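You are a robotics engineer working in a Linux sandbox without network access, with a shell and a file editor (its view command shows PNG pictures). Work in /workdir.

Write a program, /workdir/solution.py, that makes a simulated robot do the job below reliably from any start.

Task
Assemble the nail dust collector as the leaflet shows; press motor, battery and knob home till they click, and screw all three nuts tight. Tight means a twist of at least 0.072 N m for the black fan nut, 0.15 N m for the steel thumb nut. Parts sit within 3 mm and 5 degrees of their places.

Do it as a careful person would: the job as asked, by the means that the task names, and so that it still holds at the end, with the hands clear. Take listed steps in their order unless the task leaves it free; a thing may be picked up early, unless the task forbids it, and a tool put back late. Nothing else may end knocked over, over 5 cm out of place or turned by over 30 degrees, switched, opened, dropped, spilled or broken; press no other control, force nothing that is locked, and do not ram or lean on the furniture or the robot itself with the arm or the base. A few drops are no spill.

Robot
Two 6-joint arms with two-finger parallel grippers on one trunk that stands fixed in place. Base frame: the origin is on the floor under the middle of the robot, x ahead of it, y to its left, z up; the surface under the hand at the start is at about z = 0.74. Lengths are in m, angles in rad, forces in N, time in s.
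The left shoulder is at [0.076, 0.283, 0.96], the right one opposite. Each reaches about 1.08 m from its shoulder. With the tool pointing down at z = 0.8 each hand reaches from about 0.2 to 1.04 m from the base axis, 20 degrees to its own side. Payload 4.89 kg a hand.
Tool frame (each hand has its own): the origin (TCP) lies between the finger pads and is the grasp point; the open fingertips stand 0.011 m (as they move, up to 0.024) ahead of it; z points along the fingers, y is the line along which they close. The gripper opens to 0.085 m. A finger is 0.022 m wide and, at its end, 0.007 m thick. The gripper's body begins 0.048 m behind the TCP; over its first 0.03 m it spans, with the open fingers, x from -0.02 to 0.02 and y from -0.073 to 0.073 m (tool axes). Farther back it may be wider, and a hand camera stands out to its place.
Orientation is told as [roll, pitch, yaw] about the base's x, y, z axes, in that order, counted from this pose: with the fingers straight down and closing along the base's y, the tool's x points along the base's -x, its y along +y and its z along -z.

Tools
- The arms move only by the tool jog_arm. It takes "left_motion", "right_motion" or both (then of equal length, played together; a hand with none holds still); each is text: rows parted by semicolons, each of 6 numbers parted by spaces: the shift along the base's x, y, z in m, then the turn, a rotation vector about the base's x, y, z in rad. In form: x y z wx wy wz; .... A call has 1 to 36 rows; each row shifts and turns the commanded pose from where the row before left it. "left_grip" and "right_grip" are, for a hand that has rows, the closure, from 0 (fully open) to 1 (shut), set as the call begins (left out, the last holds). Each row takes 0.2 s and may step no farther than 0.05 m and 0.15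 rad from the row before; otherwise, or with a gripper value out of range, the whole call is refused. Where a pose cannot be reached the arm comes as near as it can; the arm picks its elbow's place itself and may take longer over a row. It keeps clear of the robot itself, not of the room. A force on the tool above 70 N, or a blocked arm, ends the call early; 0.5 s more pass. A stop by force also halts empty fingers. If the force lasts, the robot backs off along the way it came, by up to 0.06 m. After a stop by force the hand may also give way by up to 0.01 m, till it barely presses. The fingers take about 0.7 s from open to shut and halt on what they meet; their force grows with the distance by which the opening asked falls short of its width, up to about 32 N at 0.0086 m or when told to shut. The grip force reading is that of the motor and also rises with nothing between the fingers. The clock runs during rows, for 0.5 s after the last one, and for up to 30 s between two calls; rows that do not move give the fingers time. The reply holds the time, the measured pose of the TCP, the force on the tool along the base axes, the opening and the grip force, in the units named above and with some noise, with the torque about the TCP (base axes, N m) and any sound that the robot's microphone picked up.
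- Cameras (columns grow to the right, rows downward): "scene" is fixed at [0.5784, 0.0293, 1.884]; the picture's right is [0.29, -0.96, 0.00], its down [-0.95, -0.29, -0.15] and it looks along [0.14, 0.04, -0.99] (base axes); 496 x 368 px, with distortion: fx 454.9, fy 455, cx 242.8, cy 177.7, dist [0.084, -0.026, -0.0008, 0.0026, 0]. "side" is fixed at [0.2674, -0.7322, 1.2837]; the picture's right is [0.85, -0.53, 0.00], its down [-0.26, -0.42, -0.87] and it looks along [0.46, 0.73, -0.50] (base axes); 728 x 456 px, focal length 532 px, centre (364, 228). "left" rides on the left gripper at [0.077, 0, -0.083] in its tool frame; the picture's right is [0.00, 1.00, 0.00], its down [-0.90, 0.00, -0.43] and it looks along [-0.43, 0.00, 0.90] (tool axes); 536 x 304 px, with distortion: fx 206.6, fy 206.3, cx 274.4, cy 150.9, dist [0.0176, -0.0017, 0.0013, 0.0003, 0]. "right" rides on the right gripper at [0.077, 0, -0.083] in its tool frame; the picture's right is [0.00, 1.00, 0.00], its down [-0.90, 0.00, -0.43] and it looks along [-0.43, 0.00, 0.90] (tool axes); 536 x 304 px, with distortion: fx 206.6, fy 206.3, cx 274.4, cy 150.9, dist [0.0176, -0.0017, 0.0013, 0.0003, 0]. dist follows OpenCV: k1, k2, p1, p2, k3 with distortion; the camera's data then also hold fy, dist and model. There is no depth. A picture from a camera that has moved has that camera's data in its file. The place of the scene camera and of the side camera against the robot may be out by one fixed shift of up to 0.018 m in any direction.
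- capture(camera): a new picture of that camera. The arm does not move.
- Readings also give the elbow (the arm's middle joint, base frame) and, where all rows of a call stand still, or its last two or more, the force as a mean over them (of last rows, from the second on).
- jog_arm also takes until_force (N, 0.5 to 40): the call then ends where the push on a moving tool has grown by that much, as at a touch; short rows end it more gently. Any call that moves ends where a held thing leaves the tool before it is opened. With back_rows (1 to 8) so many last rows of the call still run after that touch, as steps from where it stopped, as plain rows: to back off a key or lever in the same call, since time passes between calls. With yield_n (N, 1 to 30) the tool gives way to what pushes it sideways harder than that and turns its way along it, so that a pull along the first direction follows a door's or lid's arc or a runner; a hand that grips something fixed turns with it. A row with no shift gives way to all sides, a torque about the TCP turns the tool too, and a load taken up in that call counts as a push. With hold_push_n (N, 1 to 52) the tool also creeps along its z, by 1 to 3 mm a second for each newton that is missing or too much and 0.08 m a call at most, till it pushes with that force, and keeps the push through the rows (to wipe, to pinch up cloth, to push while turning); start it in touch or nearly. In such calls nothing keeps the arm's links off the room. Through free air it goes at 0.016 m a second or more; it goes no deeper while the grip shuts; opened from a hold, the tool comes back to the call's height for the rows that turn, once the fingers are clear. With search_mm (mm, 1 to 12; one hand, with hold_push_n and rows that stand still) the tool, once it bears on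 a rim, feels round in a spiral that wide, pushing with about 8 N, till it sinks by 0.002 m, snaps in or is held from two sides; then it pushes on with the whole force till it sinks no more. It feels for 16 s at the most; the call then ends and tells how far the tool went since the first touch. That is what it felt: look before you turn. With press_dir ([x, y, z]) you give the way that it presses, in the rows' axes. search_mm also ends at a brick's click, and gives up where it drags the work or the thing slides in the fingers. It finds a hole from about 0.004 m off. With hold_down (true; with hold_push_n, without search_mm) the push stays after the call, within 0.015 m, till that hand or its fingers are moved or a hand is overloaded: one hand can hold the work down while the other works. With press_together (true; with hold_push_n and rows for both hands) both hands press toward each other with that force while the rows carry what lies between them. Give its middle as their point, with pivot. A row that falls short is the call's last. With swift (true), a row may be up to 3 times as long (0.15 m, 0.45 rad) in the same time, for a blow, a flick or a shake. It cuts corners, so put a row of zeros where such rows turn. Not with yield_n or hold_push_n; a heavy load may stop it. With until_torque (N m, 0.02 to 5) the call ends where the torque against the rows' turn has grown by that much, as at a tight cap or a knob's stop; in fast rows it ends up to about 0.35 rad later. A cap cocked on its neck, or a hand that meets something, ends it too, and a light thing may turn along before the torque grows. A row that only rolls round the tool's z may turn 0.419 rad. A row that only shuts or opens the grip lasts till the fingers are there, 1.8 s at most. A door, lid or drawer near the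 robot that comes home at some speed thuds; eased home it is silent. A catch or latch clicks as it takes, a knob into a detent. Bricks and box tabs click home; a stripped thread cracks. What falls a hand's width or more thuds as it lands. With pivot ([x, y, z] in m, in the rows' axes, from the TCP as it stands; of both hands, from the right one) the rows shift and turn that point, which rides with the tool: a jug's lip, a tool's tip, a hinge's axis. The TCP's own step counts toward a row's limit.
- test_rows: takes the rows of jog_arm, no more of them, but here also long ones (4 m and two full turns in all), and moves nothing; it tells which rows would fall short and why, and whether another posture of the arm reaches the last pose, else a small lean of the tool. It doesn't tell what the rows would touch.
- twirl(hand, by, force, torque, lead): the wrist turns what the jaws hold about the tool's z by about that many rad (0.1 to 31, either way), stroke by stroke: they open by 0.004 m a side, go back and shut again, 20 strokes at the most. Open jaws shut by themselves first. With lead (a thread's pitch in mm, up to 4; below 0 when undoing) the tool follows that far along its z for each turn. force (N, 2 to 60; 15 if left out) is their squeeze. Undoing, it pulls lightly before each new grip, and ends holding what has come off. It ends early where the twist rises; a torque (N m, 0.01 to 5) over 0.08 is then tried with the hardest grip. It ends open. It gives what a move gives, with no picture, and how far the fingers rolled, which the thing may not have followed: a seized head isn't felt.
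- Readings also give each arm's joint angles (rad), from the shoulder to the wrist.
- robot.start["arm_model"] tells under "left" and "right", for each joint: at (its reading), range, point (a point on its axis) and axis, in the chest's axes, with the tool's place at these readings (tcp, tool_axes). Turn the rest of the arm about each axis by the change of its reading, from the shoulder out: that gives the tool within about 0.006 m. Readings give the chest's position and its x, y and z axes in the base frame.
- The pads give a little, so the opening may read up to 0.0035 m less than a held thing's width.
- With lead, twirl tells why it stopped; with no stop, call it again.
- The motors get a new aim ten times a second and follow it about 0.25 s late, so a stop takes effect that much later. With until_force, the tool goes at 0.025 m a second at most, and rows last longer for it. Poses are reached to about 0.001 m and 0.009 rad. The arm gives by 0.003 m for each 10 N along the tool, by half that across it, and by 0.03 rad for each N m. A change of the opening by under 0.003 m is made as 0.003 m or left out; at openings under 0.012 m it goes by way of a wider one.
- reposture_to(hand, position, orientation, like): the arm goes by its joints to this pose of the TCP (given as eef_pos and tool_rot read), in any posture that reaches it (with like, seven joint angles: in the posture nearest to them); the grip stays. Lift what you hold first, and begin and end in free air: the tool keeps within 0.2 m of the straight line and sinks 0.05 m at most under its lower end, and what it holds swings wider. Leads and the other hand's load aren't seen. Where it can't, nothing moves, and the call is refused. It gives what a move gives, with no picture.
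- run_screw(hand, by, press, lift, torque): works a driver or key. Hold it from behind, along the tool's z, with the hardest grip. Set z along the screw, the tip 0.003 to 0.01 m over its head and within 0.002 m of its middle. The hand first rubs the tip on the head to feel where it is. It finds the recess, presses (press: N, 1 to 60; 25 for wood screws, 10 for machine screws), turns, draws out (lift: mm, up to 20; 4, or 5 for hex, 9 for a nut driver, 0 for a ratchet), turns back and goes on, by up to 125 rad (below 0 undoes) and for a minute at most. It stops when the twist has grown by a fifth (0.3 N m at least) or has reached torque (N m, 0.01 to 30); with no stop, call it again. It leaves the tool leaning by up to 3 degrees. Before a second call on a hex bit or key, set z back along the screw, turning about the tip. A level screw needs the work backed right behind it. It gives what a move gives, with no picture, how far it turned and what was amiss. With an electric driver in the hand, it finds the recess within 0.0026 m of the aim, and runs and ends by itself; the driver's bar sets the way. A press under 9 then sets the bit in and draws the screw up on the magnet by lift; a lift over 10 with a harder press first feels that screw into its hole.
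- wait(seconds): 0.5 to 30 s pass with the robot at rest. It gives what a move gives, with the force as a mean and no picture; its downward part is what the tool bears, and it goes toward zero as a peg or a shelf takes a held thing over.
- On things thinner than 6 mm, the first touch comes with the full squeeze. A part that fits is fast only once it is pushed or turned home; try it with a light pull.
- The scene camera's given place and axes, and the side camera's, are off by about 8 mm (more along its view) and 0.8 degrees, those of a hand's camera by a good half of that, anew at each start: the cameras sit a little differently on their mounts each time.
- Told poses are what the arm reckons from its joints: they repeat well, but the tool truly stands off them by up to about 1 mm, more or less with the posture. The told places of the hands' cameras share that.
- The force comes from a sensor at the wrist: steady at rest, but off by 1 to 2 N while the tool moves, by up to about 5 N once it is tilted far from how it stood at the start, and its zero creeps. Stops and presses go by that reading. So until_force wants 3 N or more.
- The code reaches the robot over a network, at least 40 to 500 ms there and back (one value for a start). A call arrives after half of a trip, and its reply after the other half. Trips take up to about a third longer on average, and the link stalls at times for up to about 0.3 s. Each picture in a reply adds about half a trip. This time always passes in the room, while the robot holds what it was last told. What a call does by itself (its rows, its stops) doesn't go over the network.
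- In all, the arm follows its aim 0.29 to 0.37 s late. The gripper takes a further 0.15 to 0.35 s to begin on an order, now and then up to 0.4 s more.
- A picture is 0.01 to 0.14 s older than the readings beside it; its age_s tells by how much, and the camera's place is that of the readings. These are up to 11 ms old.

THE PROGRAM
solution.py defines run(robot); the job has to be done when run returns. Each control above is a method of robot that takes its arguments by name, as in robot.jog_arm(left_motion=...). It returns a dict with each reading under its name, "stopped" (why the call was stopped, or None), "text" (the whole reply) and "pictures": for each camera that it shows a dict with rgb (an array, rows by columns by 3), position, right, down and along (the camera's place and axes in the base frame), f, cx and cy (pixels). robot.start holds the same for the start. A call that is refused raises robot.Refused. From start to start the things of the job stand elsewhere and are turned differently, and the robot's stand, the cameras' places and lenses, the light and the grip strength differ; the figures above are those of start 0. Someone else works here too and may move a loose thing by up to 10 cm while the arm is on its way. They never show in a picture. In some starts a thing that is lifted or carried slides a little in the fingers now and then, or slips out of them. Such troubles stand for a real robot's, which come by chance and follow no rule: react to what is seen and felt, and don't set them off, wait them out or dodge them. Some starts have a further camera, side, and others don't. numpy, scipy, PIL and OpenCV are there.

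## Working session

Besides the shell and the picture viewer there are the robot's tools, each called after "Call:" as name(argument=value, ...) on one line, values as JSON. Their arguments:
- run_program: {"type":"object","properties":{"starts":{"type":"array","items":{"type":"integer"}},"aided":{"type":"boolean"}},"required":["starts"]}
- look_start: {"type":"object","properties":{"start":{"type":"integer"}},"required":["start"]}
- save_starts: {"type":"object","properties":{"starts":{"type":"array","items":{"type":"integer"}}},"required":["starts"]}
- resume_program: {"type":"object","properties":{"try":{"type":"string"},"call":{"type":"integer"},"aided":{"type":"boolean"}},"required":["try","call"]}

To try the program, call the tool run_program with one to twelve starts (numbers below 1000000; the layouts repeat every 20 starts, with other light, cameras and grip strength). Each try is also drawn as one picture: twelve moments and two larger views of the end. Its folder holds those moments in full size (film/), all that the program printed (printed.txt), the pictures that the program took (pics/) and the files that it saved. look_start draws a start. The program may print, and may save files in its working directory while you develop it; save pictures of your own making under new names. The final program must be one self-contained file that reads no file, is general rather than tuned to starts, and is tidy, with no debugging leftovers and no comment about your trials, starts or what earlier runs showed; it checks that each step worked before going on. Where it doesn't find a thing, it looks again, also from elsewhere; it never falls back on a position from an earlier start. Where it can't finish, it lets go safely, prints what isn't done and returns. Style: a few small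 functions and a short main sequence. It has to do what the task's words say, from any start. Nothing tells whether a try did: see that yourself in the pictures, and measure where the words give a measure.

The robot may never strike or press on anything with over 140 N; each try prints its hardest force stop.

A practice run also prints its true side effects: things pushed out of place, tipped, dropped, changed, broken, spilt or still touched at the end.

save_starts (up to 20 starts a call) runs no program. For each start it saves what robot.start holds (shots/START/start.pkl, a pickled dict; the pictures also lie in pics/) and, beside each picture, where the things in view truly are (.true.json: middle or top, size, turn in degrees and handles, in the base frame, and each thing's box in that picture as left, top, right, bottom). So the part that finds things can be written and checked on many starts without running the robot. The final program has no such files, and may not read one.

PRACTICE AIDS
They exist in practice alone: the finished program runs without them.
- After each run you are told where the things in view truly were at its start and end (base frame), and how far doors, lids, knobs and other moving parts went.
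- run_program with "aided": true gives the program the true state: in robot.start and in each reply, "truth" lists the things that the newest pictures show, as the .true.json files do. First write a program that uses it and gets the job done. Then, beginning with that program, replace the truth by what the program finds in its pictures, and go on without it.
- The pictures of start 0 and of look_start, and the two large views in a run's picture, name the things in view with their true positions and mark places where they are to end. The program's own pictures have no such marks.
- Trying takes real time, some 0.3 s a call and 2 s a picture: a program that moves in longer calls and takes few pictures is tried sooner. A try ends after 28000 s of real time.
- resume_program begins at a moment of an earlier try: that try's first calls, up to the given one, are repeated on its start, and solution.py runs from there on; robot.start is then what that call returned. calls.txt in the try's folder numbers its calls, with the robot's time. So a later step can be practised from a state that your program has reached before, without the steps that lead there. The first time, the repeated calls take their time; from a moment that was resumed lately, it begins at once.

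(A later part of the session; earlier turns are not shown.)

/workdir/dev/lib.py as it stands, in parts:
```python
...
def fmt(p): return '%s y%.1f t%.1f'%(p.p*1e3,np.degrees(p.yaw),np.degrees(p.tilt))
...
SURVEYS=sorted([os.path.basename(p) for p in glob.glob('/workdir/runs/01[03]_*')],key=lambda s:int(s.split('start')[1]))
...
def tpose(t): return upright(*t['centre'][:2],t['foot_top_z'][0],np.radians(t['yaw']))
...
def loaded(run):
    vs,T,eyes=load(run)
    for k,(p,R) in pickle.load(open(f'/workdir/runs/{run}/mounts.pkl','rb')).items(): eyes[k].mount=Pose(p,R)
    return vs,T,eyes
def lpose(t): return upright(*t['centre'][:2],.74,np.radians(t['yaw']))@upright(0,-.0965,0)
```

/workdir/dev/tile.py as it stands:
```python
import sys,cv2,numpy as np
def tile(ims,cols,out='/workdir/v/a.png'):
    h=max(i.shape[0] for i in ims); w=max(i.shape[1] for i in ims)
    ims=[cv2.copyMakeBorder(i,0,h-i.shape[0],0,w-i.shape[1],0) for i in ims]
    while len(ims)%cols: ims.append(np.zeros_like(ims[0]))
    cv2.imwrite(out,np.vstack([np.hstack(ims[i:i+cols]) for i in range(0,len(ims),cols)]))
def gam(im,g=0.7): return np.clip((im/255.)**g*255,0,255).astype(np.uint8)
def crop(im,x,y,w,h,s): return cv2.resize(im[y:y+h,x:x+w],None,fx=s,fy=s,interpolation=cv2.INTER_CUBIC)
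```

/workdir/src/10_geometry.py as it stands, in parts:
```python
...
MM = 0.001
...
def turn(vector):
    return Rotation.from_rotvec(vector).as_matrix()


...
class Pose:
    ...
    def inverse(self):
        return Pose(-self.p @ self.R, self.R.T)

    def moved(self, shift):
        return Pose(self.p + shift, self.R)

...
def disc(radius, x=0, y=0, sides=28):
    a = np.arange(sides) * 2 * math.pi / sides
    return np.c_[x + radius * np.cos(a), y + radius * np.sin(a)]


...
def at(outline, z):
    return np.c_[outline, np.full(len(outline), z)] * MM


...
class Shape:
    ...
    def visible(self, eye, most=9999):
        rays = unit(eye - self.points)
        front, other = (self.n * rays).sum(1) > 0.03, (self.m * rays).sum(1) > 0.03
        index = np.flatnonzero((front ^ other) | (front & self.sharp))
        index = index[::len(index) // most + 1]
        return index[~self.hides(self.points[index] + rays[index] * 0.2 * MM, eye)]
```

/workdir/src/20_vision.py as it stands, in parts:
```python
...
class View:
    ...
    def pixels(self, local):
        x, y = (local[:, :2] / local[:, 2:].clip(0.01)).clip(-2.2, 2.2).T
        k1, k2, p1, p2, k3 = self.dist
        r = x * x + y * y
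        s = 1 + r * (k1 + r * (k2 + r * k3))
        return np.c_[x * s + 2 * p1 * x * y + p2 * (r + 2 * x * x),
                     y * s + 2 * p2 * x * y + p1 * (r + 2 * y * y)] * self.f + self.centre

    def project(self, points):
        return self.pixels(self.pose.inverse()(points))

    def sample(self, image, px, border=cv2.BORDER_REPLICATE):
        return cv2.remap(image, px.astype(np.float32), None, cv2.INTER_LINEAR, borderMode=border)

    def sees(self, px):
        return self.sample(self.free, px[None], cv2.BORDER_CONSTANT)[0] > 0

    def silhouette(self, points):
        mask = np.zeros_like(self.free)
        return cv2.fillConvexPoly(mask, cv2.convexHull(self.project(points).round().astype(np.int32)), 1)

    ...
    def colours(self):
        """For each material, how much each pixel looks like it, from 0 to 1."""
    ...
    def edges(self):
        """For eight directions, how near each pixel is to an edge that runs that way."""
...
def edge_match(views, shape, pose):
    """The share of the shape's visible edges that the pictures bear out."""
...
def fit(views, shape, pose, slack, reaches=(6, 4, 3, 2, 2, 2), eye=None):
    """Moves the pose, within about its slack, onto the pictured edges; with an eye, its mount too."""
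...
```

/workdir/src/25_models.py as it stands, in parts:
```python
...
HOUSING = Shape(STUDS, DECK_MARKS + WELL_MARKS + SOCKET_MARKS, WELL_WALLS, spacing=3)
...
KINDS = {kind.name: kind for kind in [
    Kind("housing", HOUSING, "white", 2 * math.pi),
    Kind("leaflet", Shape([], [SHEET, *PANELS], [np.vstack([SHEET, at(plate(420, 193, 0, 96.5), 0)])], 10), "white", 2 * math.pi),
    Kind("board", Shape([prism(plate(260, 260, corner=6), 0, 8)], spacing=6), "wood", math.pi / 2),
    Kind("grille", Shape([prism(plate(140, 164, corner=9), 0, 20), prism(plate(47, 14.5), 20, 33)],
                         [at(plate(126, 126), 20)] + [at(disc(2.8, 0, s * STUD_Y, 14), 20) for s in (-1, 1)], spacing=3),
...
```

View /workdir/v/a.png

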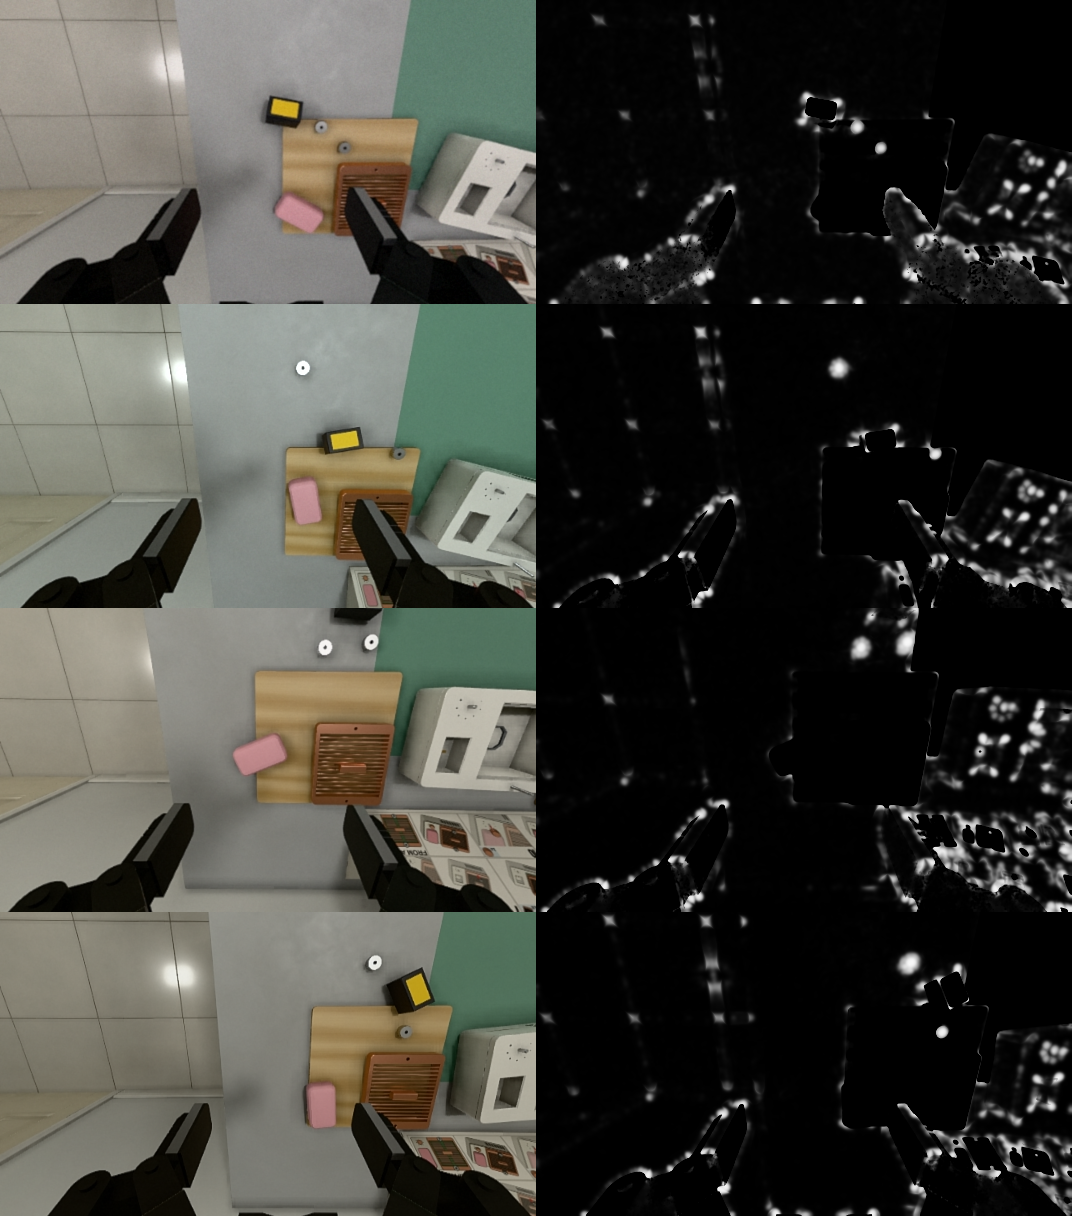

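```bash
cd /workdir && cat > src/22_find.py <<'E'


# ---------------------------------------------------------------- finding things

TABLE = 0.74
FLOORS = (TABLE, TABLE + 8 * MM)
FREELY = [5 * MM, 5 * MM, 4 * MM, 0.2, 0.2, 0.2]


@dataclass(eq=False)
class Kind:
    name: str
    shape: Shape
    colour: str
    period: float = 0.0
    leans: tuple = (0,)

    @cached_property
    def attitudes(self):
        """The ways in which it may lie."""
        step = min(0.5, 6 * MM / self.shape.radius)
        return [turn(Z * yaw) @ turn(Y * lean) @ turn(Z * side) for lean in self.leans
                for side in np.arange(0, self.period * bool(lean) or 0.1, math.pi / 4)
                for yaw in np.arange(0, 2 * math.pi if lean else self.period or 0.1, step)]


@dataclass(eq=False)
class Thing:
    kind: Kind
    pose: Pose
    score: float = 0.0

    @property
    def middle(self):
        return self.pose(self.kind.shape.middle)

    def distance(self, points):
        return self.kind.shape.distance(self.pose.inverse()(points))


def best_views(views, point, count=3):
    def merit(view):
        ray = point - view.pose.p
        return view.sees(view.project(point + at(disc(15, sides=6), 0))).mean() * -ray[2] / (ray @ ray)
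    return [view for view in sorted(views, key=merit, reverse=True)[:count] if merit(view) > 0]


def patches(views, kind, area, height):
    """Places in the area where the kind's colour makes a patch of about its size, the likeliest first."""
    size = min(kind.shape.radius, 0.1)
    cell = max(2.5 * MM, size / 10)
    grid = np.mgrid[area[0][0]:area[1][0]:cell, area[0][1]:area[1][1]:cell, height:height + 1].T[0]
    total, weight = np.zeros((2, *grid.shape[:2]))
    for view in views:
        px, ray = view.project(grid.reshape(-1, 3)).reshape(len(grid), -1, 2), grid - view.pose.p
        trust = view.sample(view.free, px, cv2.BORDER_CONSTANT) * (ray[..., 2] / (ray * ray).sum(2)) ** 4
        total += trust * view.sample(view.colours[kind.colour], px)
        weight += trust
    inner, outer = (cv2.GaussianBlur(total / (weight + 1e-3), (0, 0), k * size / cell) for k in (0.5, 1.2))
    response, window = inner - 0.8 * outer, np.ones((2 * round(size / cell) + 1,) * 2, np.uint8)
    peaks = (response == cv2.dilate(response, window)) & (response > 0.03)
    return grid[peaks][np.argsort(-response[peaks])]


def slide_scores(views, shape, pose, shifts):
    """How well the pictures bear out the shape's edges, for each shift of its pose."""
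    total, seen = np.zeros(len(shifts)), np.full(len(shifts), 25.0)
    for view in views:
        camera = view.pose
        index, relative = shape.visible(pose.inverse()(camera.p), 70), camera.inverse() @ pose
        local = relative(shape.points[index])
        px = view.pixels(local)
        along = view.pixels(local + shape.tangents[index] @ relative.R.T * MM) - px
        way = np.round(np.arctan2(along[:, 1], along[:, 0]) * 8 / math.pi).astype(int) % 8
        x, y, z = local.T.astype(np.float32)[:, None] + (shifts @ camera.R).T.astype(np.float32)[..., None]
        warp = (px + 1.5 - local[:, :2] / local[:, 2:] * view.f).astype(np.float32)
        u, v = ((w / z * view.f[i] + warp[:, i]).clip(0, view.free.shape[1 - i] + 1).astype(int)
                for i, w in enumerate((x, y)))
        total += view.edges[way, v, u].sum(1)
        seen += np.pad(view.free, 1)[v, u].sum(1)
    return total / seen


def guesses(views, shape, attitudes, point, span, floors=FLOORS):
    """Poses near the point that rest on one of the floors, the best borne out first."""
    steps = np.arange(-span, span, 1.6 * np.linalg.norm(point - views[0].pose.p) / views[0].f[0])
    shifts = np.stack(np.meshgrid(steps, steps, floors), -1).reshape(-1, 3) - floors[0] * Z
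    scored = []
    for R in attitudes:
        pose = Pose(np.r_[(point - R @ shape.middle)[:2], floors[0] - (shape.corners @ R[2]).min()], R)
        scores = slide_scores(views, shape, pose, shifts)
        scored.append((scores.max(), pose.moved(shifts[scores.argmax()])))
    return [pose for _, pose in sorted(scored, key=lambda pair: -pair[0])]


def judged(views, kind, pose, slack=FREELY):
    """The thing fitted to the pictures from this pose on, scored by its edges and its colour."""
    pose = fit(views, kind.shape, pose, slack, (4, 3, 2, 2, 2))
    masks = [view.silhouette(pose(kind.shape.corners)) & view.free for view in views]
    share = sum((view.colours[kind.colour] * mask).sum() for view, mask in zip(views, masks)) / (np.sum(masks) + 1)
    thing = Thing(kind, pose, edge_match(views, kind.shape, pose) * min(1, share / 0.2))
    thing.share = share
    return thing


def recognise(views, kind, area, others, tries=6):
    """The best match for the kind in the area, apart from the other things."""
    places = patches(views, kind, area, TABLE + 5 * MM + kind.shape.middle[2])
    for other in others:
        places = places[other.distance(places) > 4 * MM]
    found = []
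    for point in places[:tries]:
        near = best_views(views, point)
        found += [judged(near, kind, pose) for pose in
                  guesses(near, kind.shape, kind.attitudes, point, 6 * MM + 0.3 * kind.shape.radius)[:4]]
    return found
E
cat > /tmp/b.py <<'E'
from lib import *
import time
cv2.setNumThreads(1)
from collections import defaultdict
res=defaultdict(list); tm=defaultdict(float)
for run in SURVEYS[int(sys.argv[1])::2]:
    vs,T,eyes=loaded(run); high=[v for v in vs if v.tag=='high']; H=tpose(T['housing'][0])
    taken=[Thing(KINDS['housing'],H),Thing(KINDS['leaflet'],lpose(T['leaflet'][0]))]
    area=H.p[:2]+[[-.36,-.65],[.25,.65]]
    for name,k in KINDS.items():
        if name in('leaflet','housing','board'): continue
        t0=time.time(); f=recognise(high,k,area,taken,3 if k.shape.radius>.03 else 5); tm[name]+=time.time()-t0
        ds=np.array([[np.linalg.norm(th.middle-t['centre']) for t in T[name]] for th in f])
        bad=max([th.score for th,d in zip(f,ds) if d.min()>.03],default=0)
        for i,t in enumerate(T[name]):
            g=[(th,d[i]) for th,d in zip(f,ds) if d[i]<.03]
            if g: th,d=max(g,key=lambda x:x[0].score); res[name].append('%s: %.2f/%.2f s%.2f d%.0f t%.0f/%d'%(run[-2:],th.score,bad,th.share,d*1e3,np.degrees(th.pose.tilt),t['tilt']))
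            else: res[name].append(run[-2:]+' MISSING')
            taken.append(Thing(k,tpose(t)))
for k,l in res.items(): print(k,'%.1fs'%(tm[k]/10),' | '.join(l))
E
export OMP_NUM_THREADS=1 OPENBLAS_NUM_THREADS=1; time (./py /tmp/b.py 0 > /tmp/o0 & ./py /tmp/b.py 1 > /tmp/o1; wait); sort /tmp/o0 /tmp/o1
```

```text
battery 1.6s 20: 0.70/0.36 s0.55 d1 t25/26 | 22: 0.68/0.31 s0.60 d1 t2/0 | 24: 0.78/0.33 s0.73 d1 t2/0 | 26: 0.74/0.27 s0.80 d1 t15/14 | 28: 0.66/0.24 s0.56 d3 t14/10 | 30: 0.69/0.29 s0.71 d1 t2/0 | 32: 0.72/0.23 s0.77 d0 t16/14 | 34: 0.70/0.30 s0.68 d1 t1/0 | 36: 0.71/0.21 s0.57 d1 t3/0 | 38: 0.68/0.12 s0.77 d1 t11/13
battery 1.6s 21: 0.70/0.35 s0.76 d2 t19/20 | 23: 0.74/0.22 s0.64 d2 t9/9 | 25: 0.69/0.21 s0.71 d2 t89/90 | 27: 0.67/0.25 s0.72 d2 t1/0 | 29: 0.67/0.44 s0.79 d2 t9/9 | 31: 0.70/0.27 s0.47 d1 t1/0 | 33: 0.68/0.22 s0.66 d1 t1/0 | 35: 0.64/0.17 s0.48 d1 t11/7 | 37: 0.63/0.23 s0.54 d2 t0/0 | 39: 0.74/0.41 s0.64 d2 t1/0
fan_nut 0.5s 20: 0.68/0.31 s0.76 d2 t4/0 | 22: 0.59/0.37 s0.75 d3 t26/0 | 24: 0.63/0.41 s0.77 d3 t16/0 | 26: 0.76/0.39 s0.61 d1 t6/0 | 28: 0.48/0.33 s0.64 d4 t29/0 | 30: 0.73/0.35 s0.71 d1 t5/0 | 32: 0.74/0.33 s0.73 d1 t1/0 | 34: 0.78/0.39 s0.74 d1 t2/0 | 36: 0.62/0.32 s0.69 d3 t10/0 | 38: 0.72/0.35 s0.73 d1 t6/0
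fan_nut 0.5s 21: 0.62/0.30 s0.69 d2 t5/0 | 23: 0.63/0.28 s0.72 d1 t7/0 | 25: 0.65/0.35 s0.73 d1 t9/0 | 27: 0.71/0.36 s0.73 d1 t5/0 | 29: 0.60/0.36 s0.87 d4 t26/35 | 31: 0.61/0.34 s0.74 d3 t12/0 | 33: 0.73/0.34 s0.72 d1 t2/0 | 35: 0.51/0.34 s0.71 d3 t36/90 | 37: 0.57/0.30 s0.70 d1 t4/0 | 39: 0.69/0.37 s0.73 d2 t4/0
filter 0.3s 20: 0.49/0.00 s0.33 d7 t2/5 | 22: 0.74/0.00 s0.31 d1 t0/0 | 24: 0.77/0.00 s0.35 d1 t5/5 | 26: 0.82/0.00 s0.33 d1 t0/0 | 28: 0.56/0.00 s0.25 d3 t1/0 | 30: 0.75/0.00 s0.26 d1 t0/0 | 32: 0.72/0.00 s0.28 d1 t0/0 | 34: 0.54/0.03 s0.34 d5 t5/6 | 36: 0.59/0.00 s0.26 d5 t6/6 | 38: 0.81/0.00 s0.29 d1 t0/0
filter 0.3s 21: 0.52/0.00 s0.27 d5 t3/5 | 23: 0.70/0.00 s0.26 d2 t0/0 | 25: 0.72/0.00 s0.33 d0 t0/0 | 27: 0.72/0.00 s0.25 d1 t6/6 | 29: 0.65/0.00 s0.27 d0 t6/6 | 31: 0.74/0.00 s0.28 d2 t0/0 | 33: 0.77/0.00 s0.30 d1 t0/0 | 35: 0.78/0.00 s0.25 d2 t0/0 | 37: 0.57/0.00 s0.27 d1 t1/0 | 39: 0.74/0.00 s0.29 d2 t6/6
grille 1.3s 20: 0.64/0.02 s0.92 d2 t0/0 | 22: 0.69/0.03 s0.87 d1 t0/0 | 24: 0.69/0.02 s0.86 d2 t1/0 | 26: 0.68/0.00 s0.81 d1 t1/0 | 28: 0.59/0.04 s0.84 d1 t0/0 | 30: 0.69/0.37 s0.86 d1 t0/0 | 32: 0.74/0.03 s0.85 d1 t0/0 | 34: 0.71/0.03 s0.87 d0 t0/0 | 36: 0.69/0.36 s0.87 d0 t1/0 | 38: 0.70/0.04 s0.84 d1 t1/0
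grille 1.3s 21: 0.65/0.21 s0.95 d0 t2/0 | 23: 0.72/0.02 s0.86 d1 t0/0 | 25: 0.71/0.04 s0.87 d1 t0/0 | 27: 0.69/0.03 s0.82 d1 t0/0 | 29: 0.62/0.00 s0.90 d1 t0/0 | 31: 0.57/0.03 s0.84 d1 t0/0 | 33: 0.66/0.04 s0.82 d1 t0/0 | 35: 0.65/0.02 s0.78 d2 t0/0 | 37: 0.58/0.03 s0.94 d1 t1/0 | 39: 0.70/0.04 s0.87 d2 t0/0
impeller 0.2s 20: 0.70/0.00 s0.58 d1 t0/0 | 22: 0.66/0.00 s0.62 d2 t1/0 | 24: 0.71/0.00 s0.63 d2 t0/0 | 26: 0.69/0.00 s0.63 d1 t0/0 | 28: 0.52/0.00 s0.60 d2 t0/0 | 30: 0.71/0.00 s0.62 d1 t0/0 | 32: 0.71/0.00 s0.62 d1 t0/0 | 34: 0.67/0.00 s0.60 d1 t0/0 | 36: 0.65/0.00 s0.64 d2 t0/0 | 38: 0.70/0.00 s0.62 d2 t0/0
impeller 0.2s 21: 0.69/0.00 s0.51 d1 t0/0 | 23: 0.69/0.00 s0.60 d2 t0/0 | 25: 0.67/0.00 s0.61 d1 t0/0 | 27: 0.70/0.00 s0.61 d2 t0/0 | 29: 0.66/0.00 s0.62 d2 t1/0 | 31: 0.66/0.00 s0.64 d2 t1/0 | 33: 0.68/0.00 s0.63 d1 t0/0 | 35: 0.70/0.00 s0.62 d3 t0/0 | 37: 0.57/0.00 s0.61 d1 t1/0 | 39: 0.70/0.00 s0.63 d3 t0/0
knob 0.3s 20: 0.67/0.15 s0.60 d2 t2/0 | 22: 0.53/0.05 s0.88 d2 t3/0 | 24: 0.63/0.06 s0.72 d1 t2/0 | 26: 0.71/0.14 s0.90 d1 t1/0 | 28: 0.44/0.04 s0.91 d3 t2/0 | 30: 0.62/0.20 s0.68 d1 t2/0 | 32: 0.63/0.00 s0.89 d1 t2/0 | 34: 0.67/0.07 s0.87 d0 t3/0 | 36: 0.51/0.06 s0.83 d1 t1/0 | 38: 0.56/0.08 s0.90 d1 t4/0
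knob 0.4s 21 MISSING | 23: 0.48/0.15 s0.75 d3 t39/36 | 25: 0.64/0.00 s0.89 d1 t3/0 | 27: 0.57/0.22 s0.91 d2 t2/0 | 29: 0.59/0.19 s0.64 d2 t3/0 | 31: 0.52/0.00 s0.83 d3 t19/0 | 33: 0.65/0.24 s0.85 d1 t1/0 | 35: 0.67/0.23 s0.78 d2 t5/0 | 37: 0.62/0.21 s0.82 d1 t3/0 | 39: 0.56/0.33 s0.89 d2 t1/0
motor 1.1s 20: 0.69/0.36 s0.56 d1 t1/0 | 22: 0.67/0.34 s0.57 d1 t2/0 | 24: 0.72/0.38 s0.58 d1 t1/0 | 26: 0.70/0.39 s0.56 d2 t2/0 | 28: 0.48/0.28 s0.53 d2 t12/0 | 30: 0.71/0.37 s0.57 d1 t2/0 | 32: 0.61/0.42 s0.51 d1 t3/0 | 34: 0.65/0.40 s0.56 d1 t1/0 | 36: 0.66/0.33 s0.45 d2 t1/0 | 38: 0.73/0.34 s0.56 d1 t1/0
motor 1.1s 21 MISSING | 23: 0.65/0.33 s0.54 d2 t3/0 | 25: 0.66/0.29 s0.56 d1 t2/0 | 27: 0.62/0.33 s0.53 d2 t16/16 | 29: 0.66/0.33 s0.60 d1 t1/0 | 31: 0.69/0.34 s0.54 d2 t0/0 | 33: 0.63/0.35 s0.55 d1 t1/0 | 35: 0.73/0.41 s0.60 d3 t2/0 | 37: 0.59/0.34 s0.45 d1 t4/0 | 39: 0.70/0.43 s0.55 d2 t1/0
pad 0.6s 20: 0.46/0.00 s0.97 d1 t1/0 | 22: 0.48/0.00 s0.96 d1 t2/0 | 24: 0.50/0.00 s0.95 d3 t14/0 | 26: 0.53/0.00 s0.97 d1 t10/9 | 28: 0.40/0.00 s0.95 d1 t2/0 | 30: 0.48/0.00 s0.98 d2 t8/10 | 32: 0.58/0.00 s0.97 d2 t14/13 | 34: 0.47/0.00 s0.96 d1 t3/0 | 36: 0.38/0.00 s0.90 d1 t4/0 | 38: 0.41/0.00 s0.97 d2 t1/0
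pad 0.7s 21: 0.46/0.06 s0.95 d2 t2/0 | 23: 0.49/0.00 s0.95 d2 t2/0 | 25: 0.51/0.00 s0.97 d2 t9/10 | 27: 0.42/0.00 s0.97 d3 t8/8 | 29: 0.48/0.00 s0.96 d2 t12/10 | 31: 0.43/0.00 s0.97 d2 t14/0 | 33: 0.53/0.00 s0.97 d1 t13/12 | 35: 0.51/0.00 s0.96 d4 t4/9 | 37: 0.50/0.00 s0.91 d3 t8/0 | 39: 0.51/0.00 s0.98 d3 t9/10
thumb_nut 0.5s 20: 0.61/0.35 s0.52 d2 t20/0 | 20: 0.61/0.35 s0.50 d1 t5/0 | 22: 0.59/0.49 s0.62 d1 t6/0 | 22: 0.60/0.49 s0.65 d1 t7/0 | 24: 0.70/0.39 s0.60 d2 t3/0 | 24: 0.66/0.39 s0.72 d3 t8/0 | 26: 0.68/0.42 s0.74 d1 t5/0 | 26: 0.60/0.42 s0.59 d1 t6/0 | 28: 0.61/0.33 s0.48 d1 t11/0 | 28: 0.64/0.33 s0.48 d1 t5/0 | 30: 0.59/0.46 s0.63 d2 t2/0 | 30: 0.65/0.46 s0.51 d1 t4/0 | 32: 0.60/0.40 s0.70 d2 t3/0 | 32: 0.65/0.40 s0.59 d1 t35/32 | 34: 0.64/0.41 s0.71 d1 t4/0 | 34: 0.65/0.41 s0.68 d1 t3/0 | 36: 0.68/0.39 s0.48 d1 t4/0 | 36: 0.60/0.39 s0.64 d1 t1/0 | 38: 0.63/0.36 s0.65 d1 t4/0 | 38: 0.67/0.36 s0.68 d1 t3/0
thumb_nut 0.5s 21: 0.64/0.40 s0.63 d2 t3/0 | 21: 0.72/0.40 s0.67 d1 t4/0 | 23: 0.65/0.40 s0.43 d1 t8/0 | 23: 0.59/0.40 s0.65 d1 t7/0 | 25: 0.64/0.38 s0.72 d2 t5/0 | 25: 0.67/0.38 s0.62 d1 t31/26 | 27: 0.66/0.37 s0.55 d2 t4/0 | 27: 0.64/0.37 s0.61 d2 t34/26 | 29: 0.66/0.37 s0.57 d1 t9/0 | 29: 0.69/0.37 s0.61 d1 t32/27 | 31: 0.58/0.31 s0.47 d1 t6/0 | 31: 0.36/0.31 s0.35 d4 t37/42 | 33: 0.57/0.50 s0.66 d1 t4/0 | 33: 0.67/0.50 s0.52 d1 t1/0 | 35: 0.38/0.44 s0.38 d5 t3/33 | 35: 0.70/0.44 s0.49 d2 t6/0 | 37: 0.66/0.39 s0.48 d2 t2/0 | 37: 0.64/0.39 s0.75 d2 t2/0 | 39: 0.54/0.42 s0.46 d1 t32/33 | 39: 0.62/0.42 s0.69 d2 t6/0
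real	1m6.121s
user	2m9.767s
sys	0m0.737s
```

```bash
cd /workdir && cat > /tmp/m.py <<'E'
from lib import *
ims=[]
vs,T,eyes=loaded('010_start21')
for n in (0,1,2,3): ims+=[vs[n].rgb[:,:,::-1],cv2.cvtColor((vs[n].colours['steel']*255).astype(np.uint8),cv2.COLOR_GRAY2BGR),cv2.cvtColor((vs[n].colours['copper']*255).astype(np.uint8),cv2.COLOR_GRAY2BGR)]
tile(ims,3)
for run in SURVEYS:
    vs,T,eyes=loaded(run)
    o=[]
    for side in eyes:
        cal=[v for v in vs if v.side==side and v.tag=='cal']; H=fit(cal,HOUSING,tpose(T['housing'][0]),[.01,.01,.0005,.002,.002,.1])
        o.append('%s %.2f f%.1f %s'%(fmt(H),edge_match(cal,HOUSING,H),cal[0].f[0],np.round([edge_match([v],HOUSING,H) for v in cal],2)*100))
    print(run[-2:],T['housing'][0]['centre'][:2],*o)
E
./py /tmp/m.py
```

```text
20 [0.727, 0.034] [727.1  33.3 739.6] y-104.7 t0.1 0.72 f206.6 [70. 68. 76. 63. 76. 77.] [727.2  33.3 739.6] y-104.8 t0.2 0.70 f206.6 [73. 67. 76. 58. 74. 72.]
21 [0.771, 0.029] [770.3  29.4 739.8] y-104.5 t0.1 0.70 f206.6 [64. 75. 72. 60. 75. 74.] [770.1  29.5 739.7] y-104.6 t0.1 0.73 f206.6 [75. 68. 81. 57. 76. 78.]
22 [0.606, -0.029] [606.3 -30.3 739.2] y-92.4 t0.2 0.71 f206.6 [77. 70. 74. 56. 74. 74.] [606.5 -29.4 740.1] y-92.4 t0.1 0.75 f206.6 [71. 79. 81. 56. 81. 76.]
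23 [0.66, 0.077] [659.8  76.5 738.7] y-84.1 t0.1 0.72 f206.6 [80. 68. 77. 57. 76. 73.] [660.6  76.3 739. ] y-84.2 t0.1 0.74 f206.6 [65. 80. 81. 58. 76. 78.]
24 [0.599, -0.005] [598.5  -4.5 739.2] y-88.6 t0.1 0.76 f206.6 [82. 73. 81. 57. 79. 78.] [597.9  -5.1 740.4] y-88.6 t0.1 0.77 f206.6 [75. 80. 85. 61. 80. 76.]
25 [0.672, 0.056] [671.6  56.2 739.4] y-90.7 t0.1 0.73 f206.6 [82. 75. 75. 60. 75. 72.] [671.8  55.1 739.3] y-90.7 t0.1 0.75 f206.6 [74. 80. 85. 61. 77. 71.]
26 [0.648, -0.026] [648.1 -26.3 739.6] y-91.6 t0.1 0.75 f206.6 [79. 75. 76. 62. 78. 77.] [648.  -26.1 739.5] y-91.5 t0.1 0.74 f206.6 [70. 76. 82. 60. 79. 75.]
27 [0.631, 0.0] [631.   -0.2 739.5] y-81.0 t0.2 0.71 f206.6 [81. 68. 73. 54. 75. 74.] [629.9   0.1 739.4] y-81.0 t0.1 0.72 f206.6 [63. 82. 80. 57. 75. 74.]
28 [0.625, -0.013] [625.3 -13.1 739.3] y-87.5 t0.3 0.61 f206.6 [70. 60. 61. 52. 61. 60.] [625.6 -13.  739.7] y-87.2 t0.2 0.62 f206.6 [64. 68. 63. 51. 65. 61.]
29 [0.707, -0.027] [706.5 -26.8 739.2] y-87.3 t0.1 0.69 f206.6 [76. 67. 73. 58. 66. 72.] [707.3 -26.8 739.6] y-87.5 t0.0 0.69 f206.6 [68. 67. 80. 56. 70. 71.]
30 [0.629, -0.018] [628.4 -18.4 740.1] y-92.8 t0.0 0.73 f206.6 [77. 72. 78. 60. 76. 74.] [628.4 -17.5 739.3] y-92.6 t0.1 0.72 f206.6 [67. 75. 81. 58. 72. 73.]
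31 [0.6, -0.03] [600.  -30.4 739.4] y-87.9 t0.1 0.72 f206.6 [77. 71. 74. 57. 75. 74.] [599.9 -30.1 739.3] y-87.9 t0.2 0.63 f206.6 [58. 69. 72. 50. 61. 63.]
32 [0.67, 0.033] [669.3  33.3 739.7] y-83.9 t0.0 0.74 f206.6 [82. 74. 77. 57. 76. 75.] [669.3  33.5 739.5] y-83.6 t0.1 0.74 f206.6 [73. 82. 82. 57. 77. 73.]
33 [0.67, -0.021] [670.1 -20.6 739.6] y-95.4 t0.0 0.73 f206.6 [68. 73. 76. 61. 79. 77.] [670.3 -20.4 739.9] y-95.4 t0.0 0.73 f206.6 [74. 77. 79. 58. 74. 72.]
34 [0.653, 0.054] [653.4  54.4 739.3] y-89.1 t0.0 0.75 f206.6 [80. 75. 77. 59. 81. 78.] [653.4  54.5 739.9] y-89.2 t0.0 0.76 f206.6 [72. 82. 82. 60. 80. 75.]
35 [0.671, 0.006] [670.2   5.3 738.2] y-77.8 t0.0 0.74 f206.6 [83. 71. 76. 58. 79. 78.] [670.1   5.5 738.9] y-77.7 t0.2 0.72 f206.6 [67. 80. 76. 61. 74. 73.]
36 [0.634, -0.026] [633.9 -25.4 739.1] y-95.0 t0.2 0.70 f206.6 [75. 71. 75. 51. 71. 73.] [633.8 -25.9 740. ] y-95.2 t0.1 0.72 f206.6 [72. 77. 80. 59. 71. 71.]
37 [0.861, 0.029] [861.   28.6 740. ] y-80.8 t0.1 0.71 f206.6 [80. 74. 67. 55. 73. 76.] [861.5  28.8 740.6] y-80.8 t0.3 0.70 f206.6 [67. 68. 86. 53. 75. 74.]
38 [0.636, -0.016] [635.9 -16.1 739.2] y-101.8 t0.1 0.74 f206.6 [70. 78. 78. 60. 78. 78.] [636.  -16.5 739.9] y-101.8 t0.1 0.72 f206.6 [75. 66. 79. 60. 73. 74.]
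39 [0.669, -0.013] [668.2 -14.1 739.3] y-90.8 t0.1 0.73 f206.6 [78. 73. 78. 56. 73. 75.] [669.2 -13.4 738.3] y-90.8 t0.1 0.74 f206.6 [73. 79. 83. 52. 76. 77.]
```

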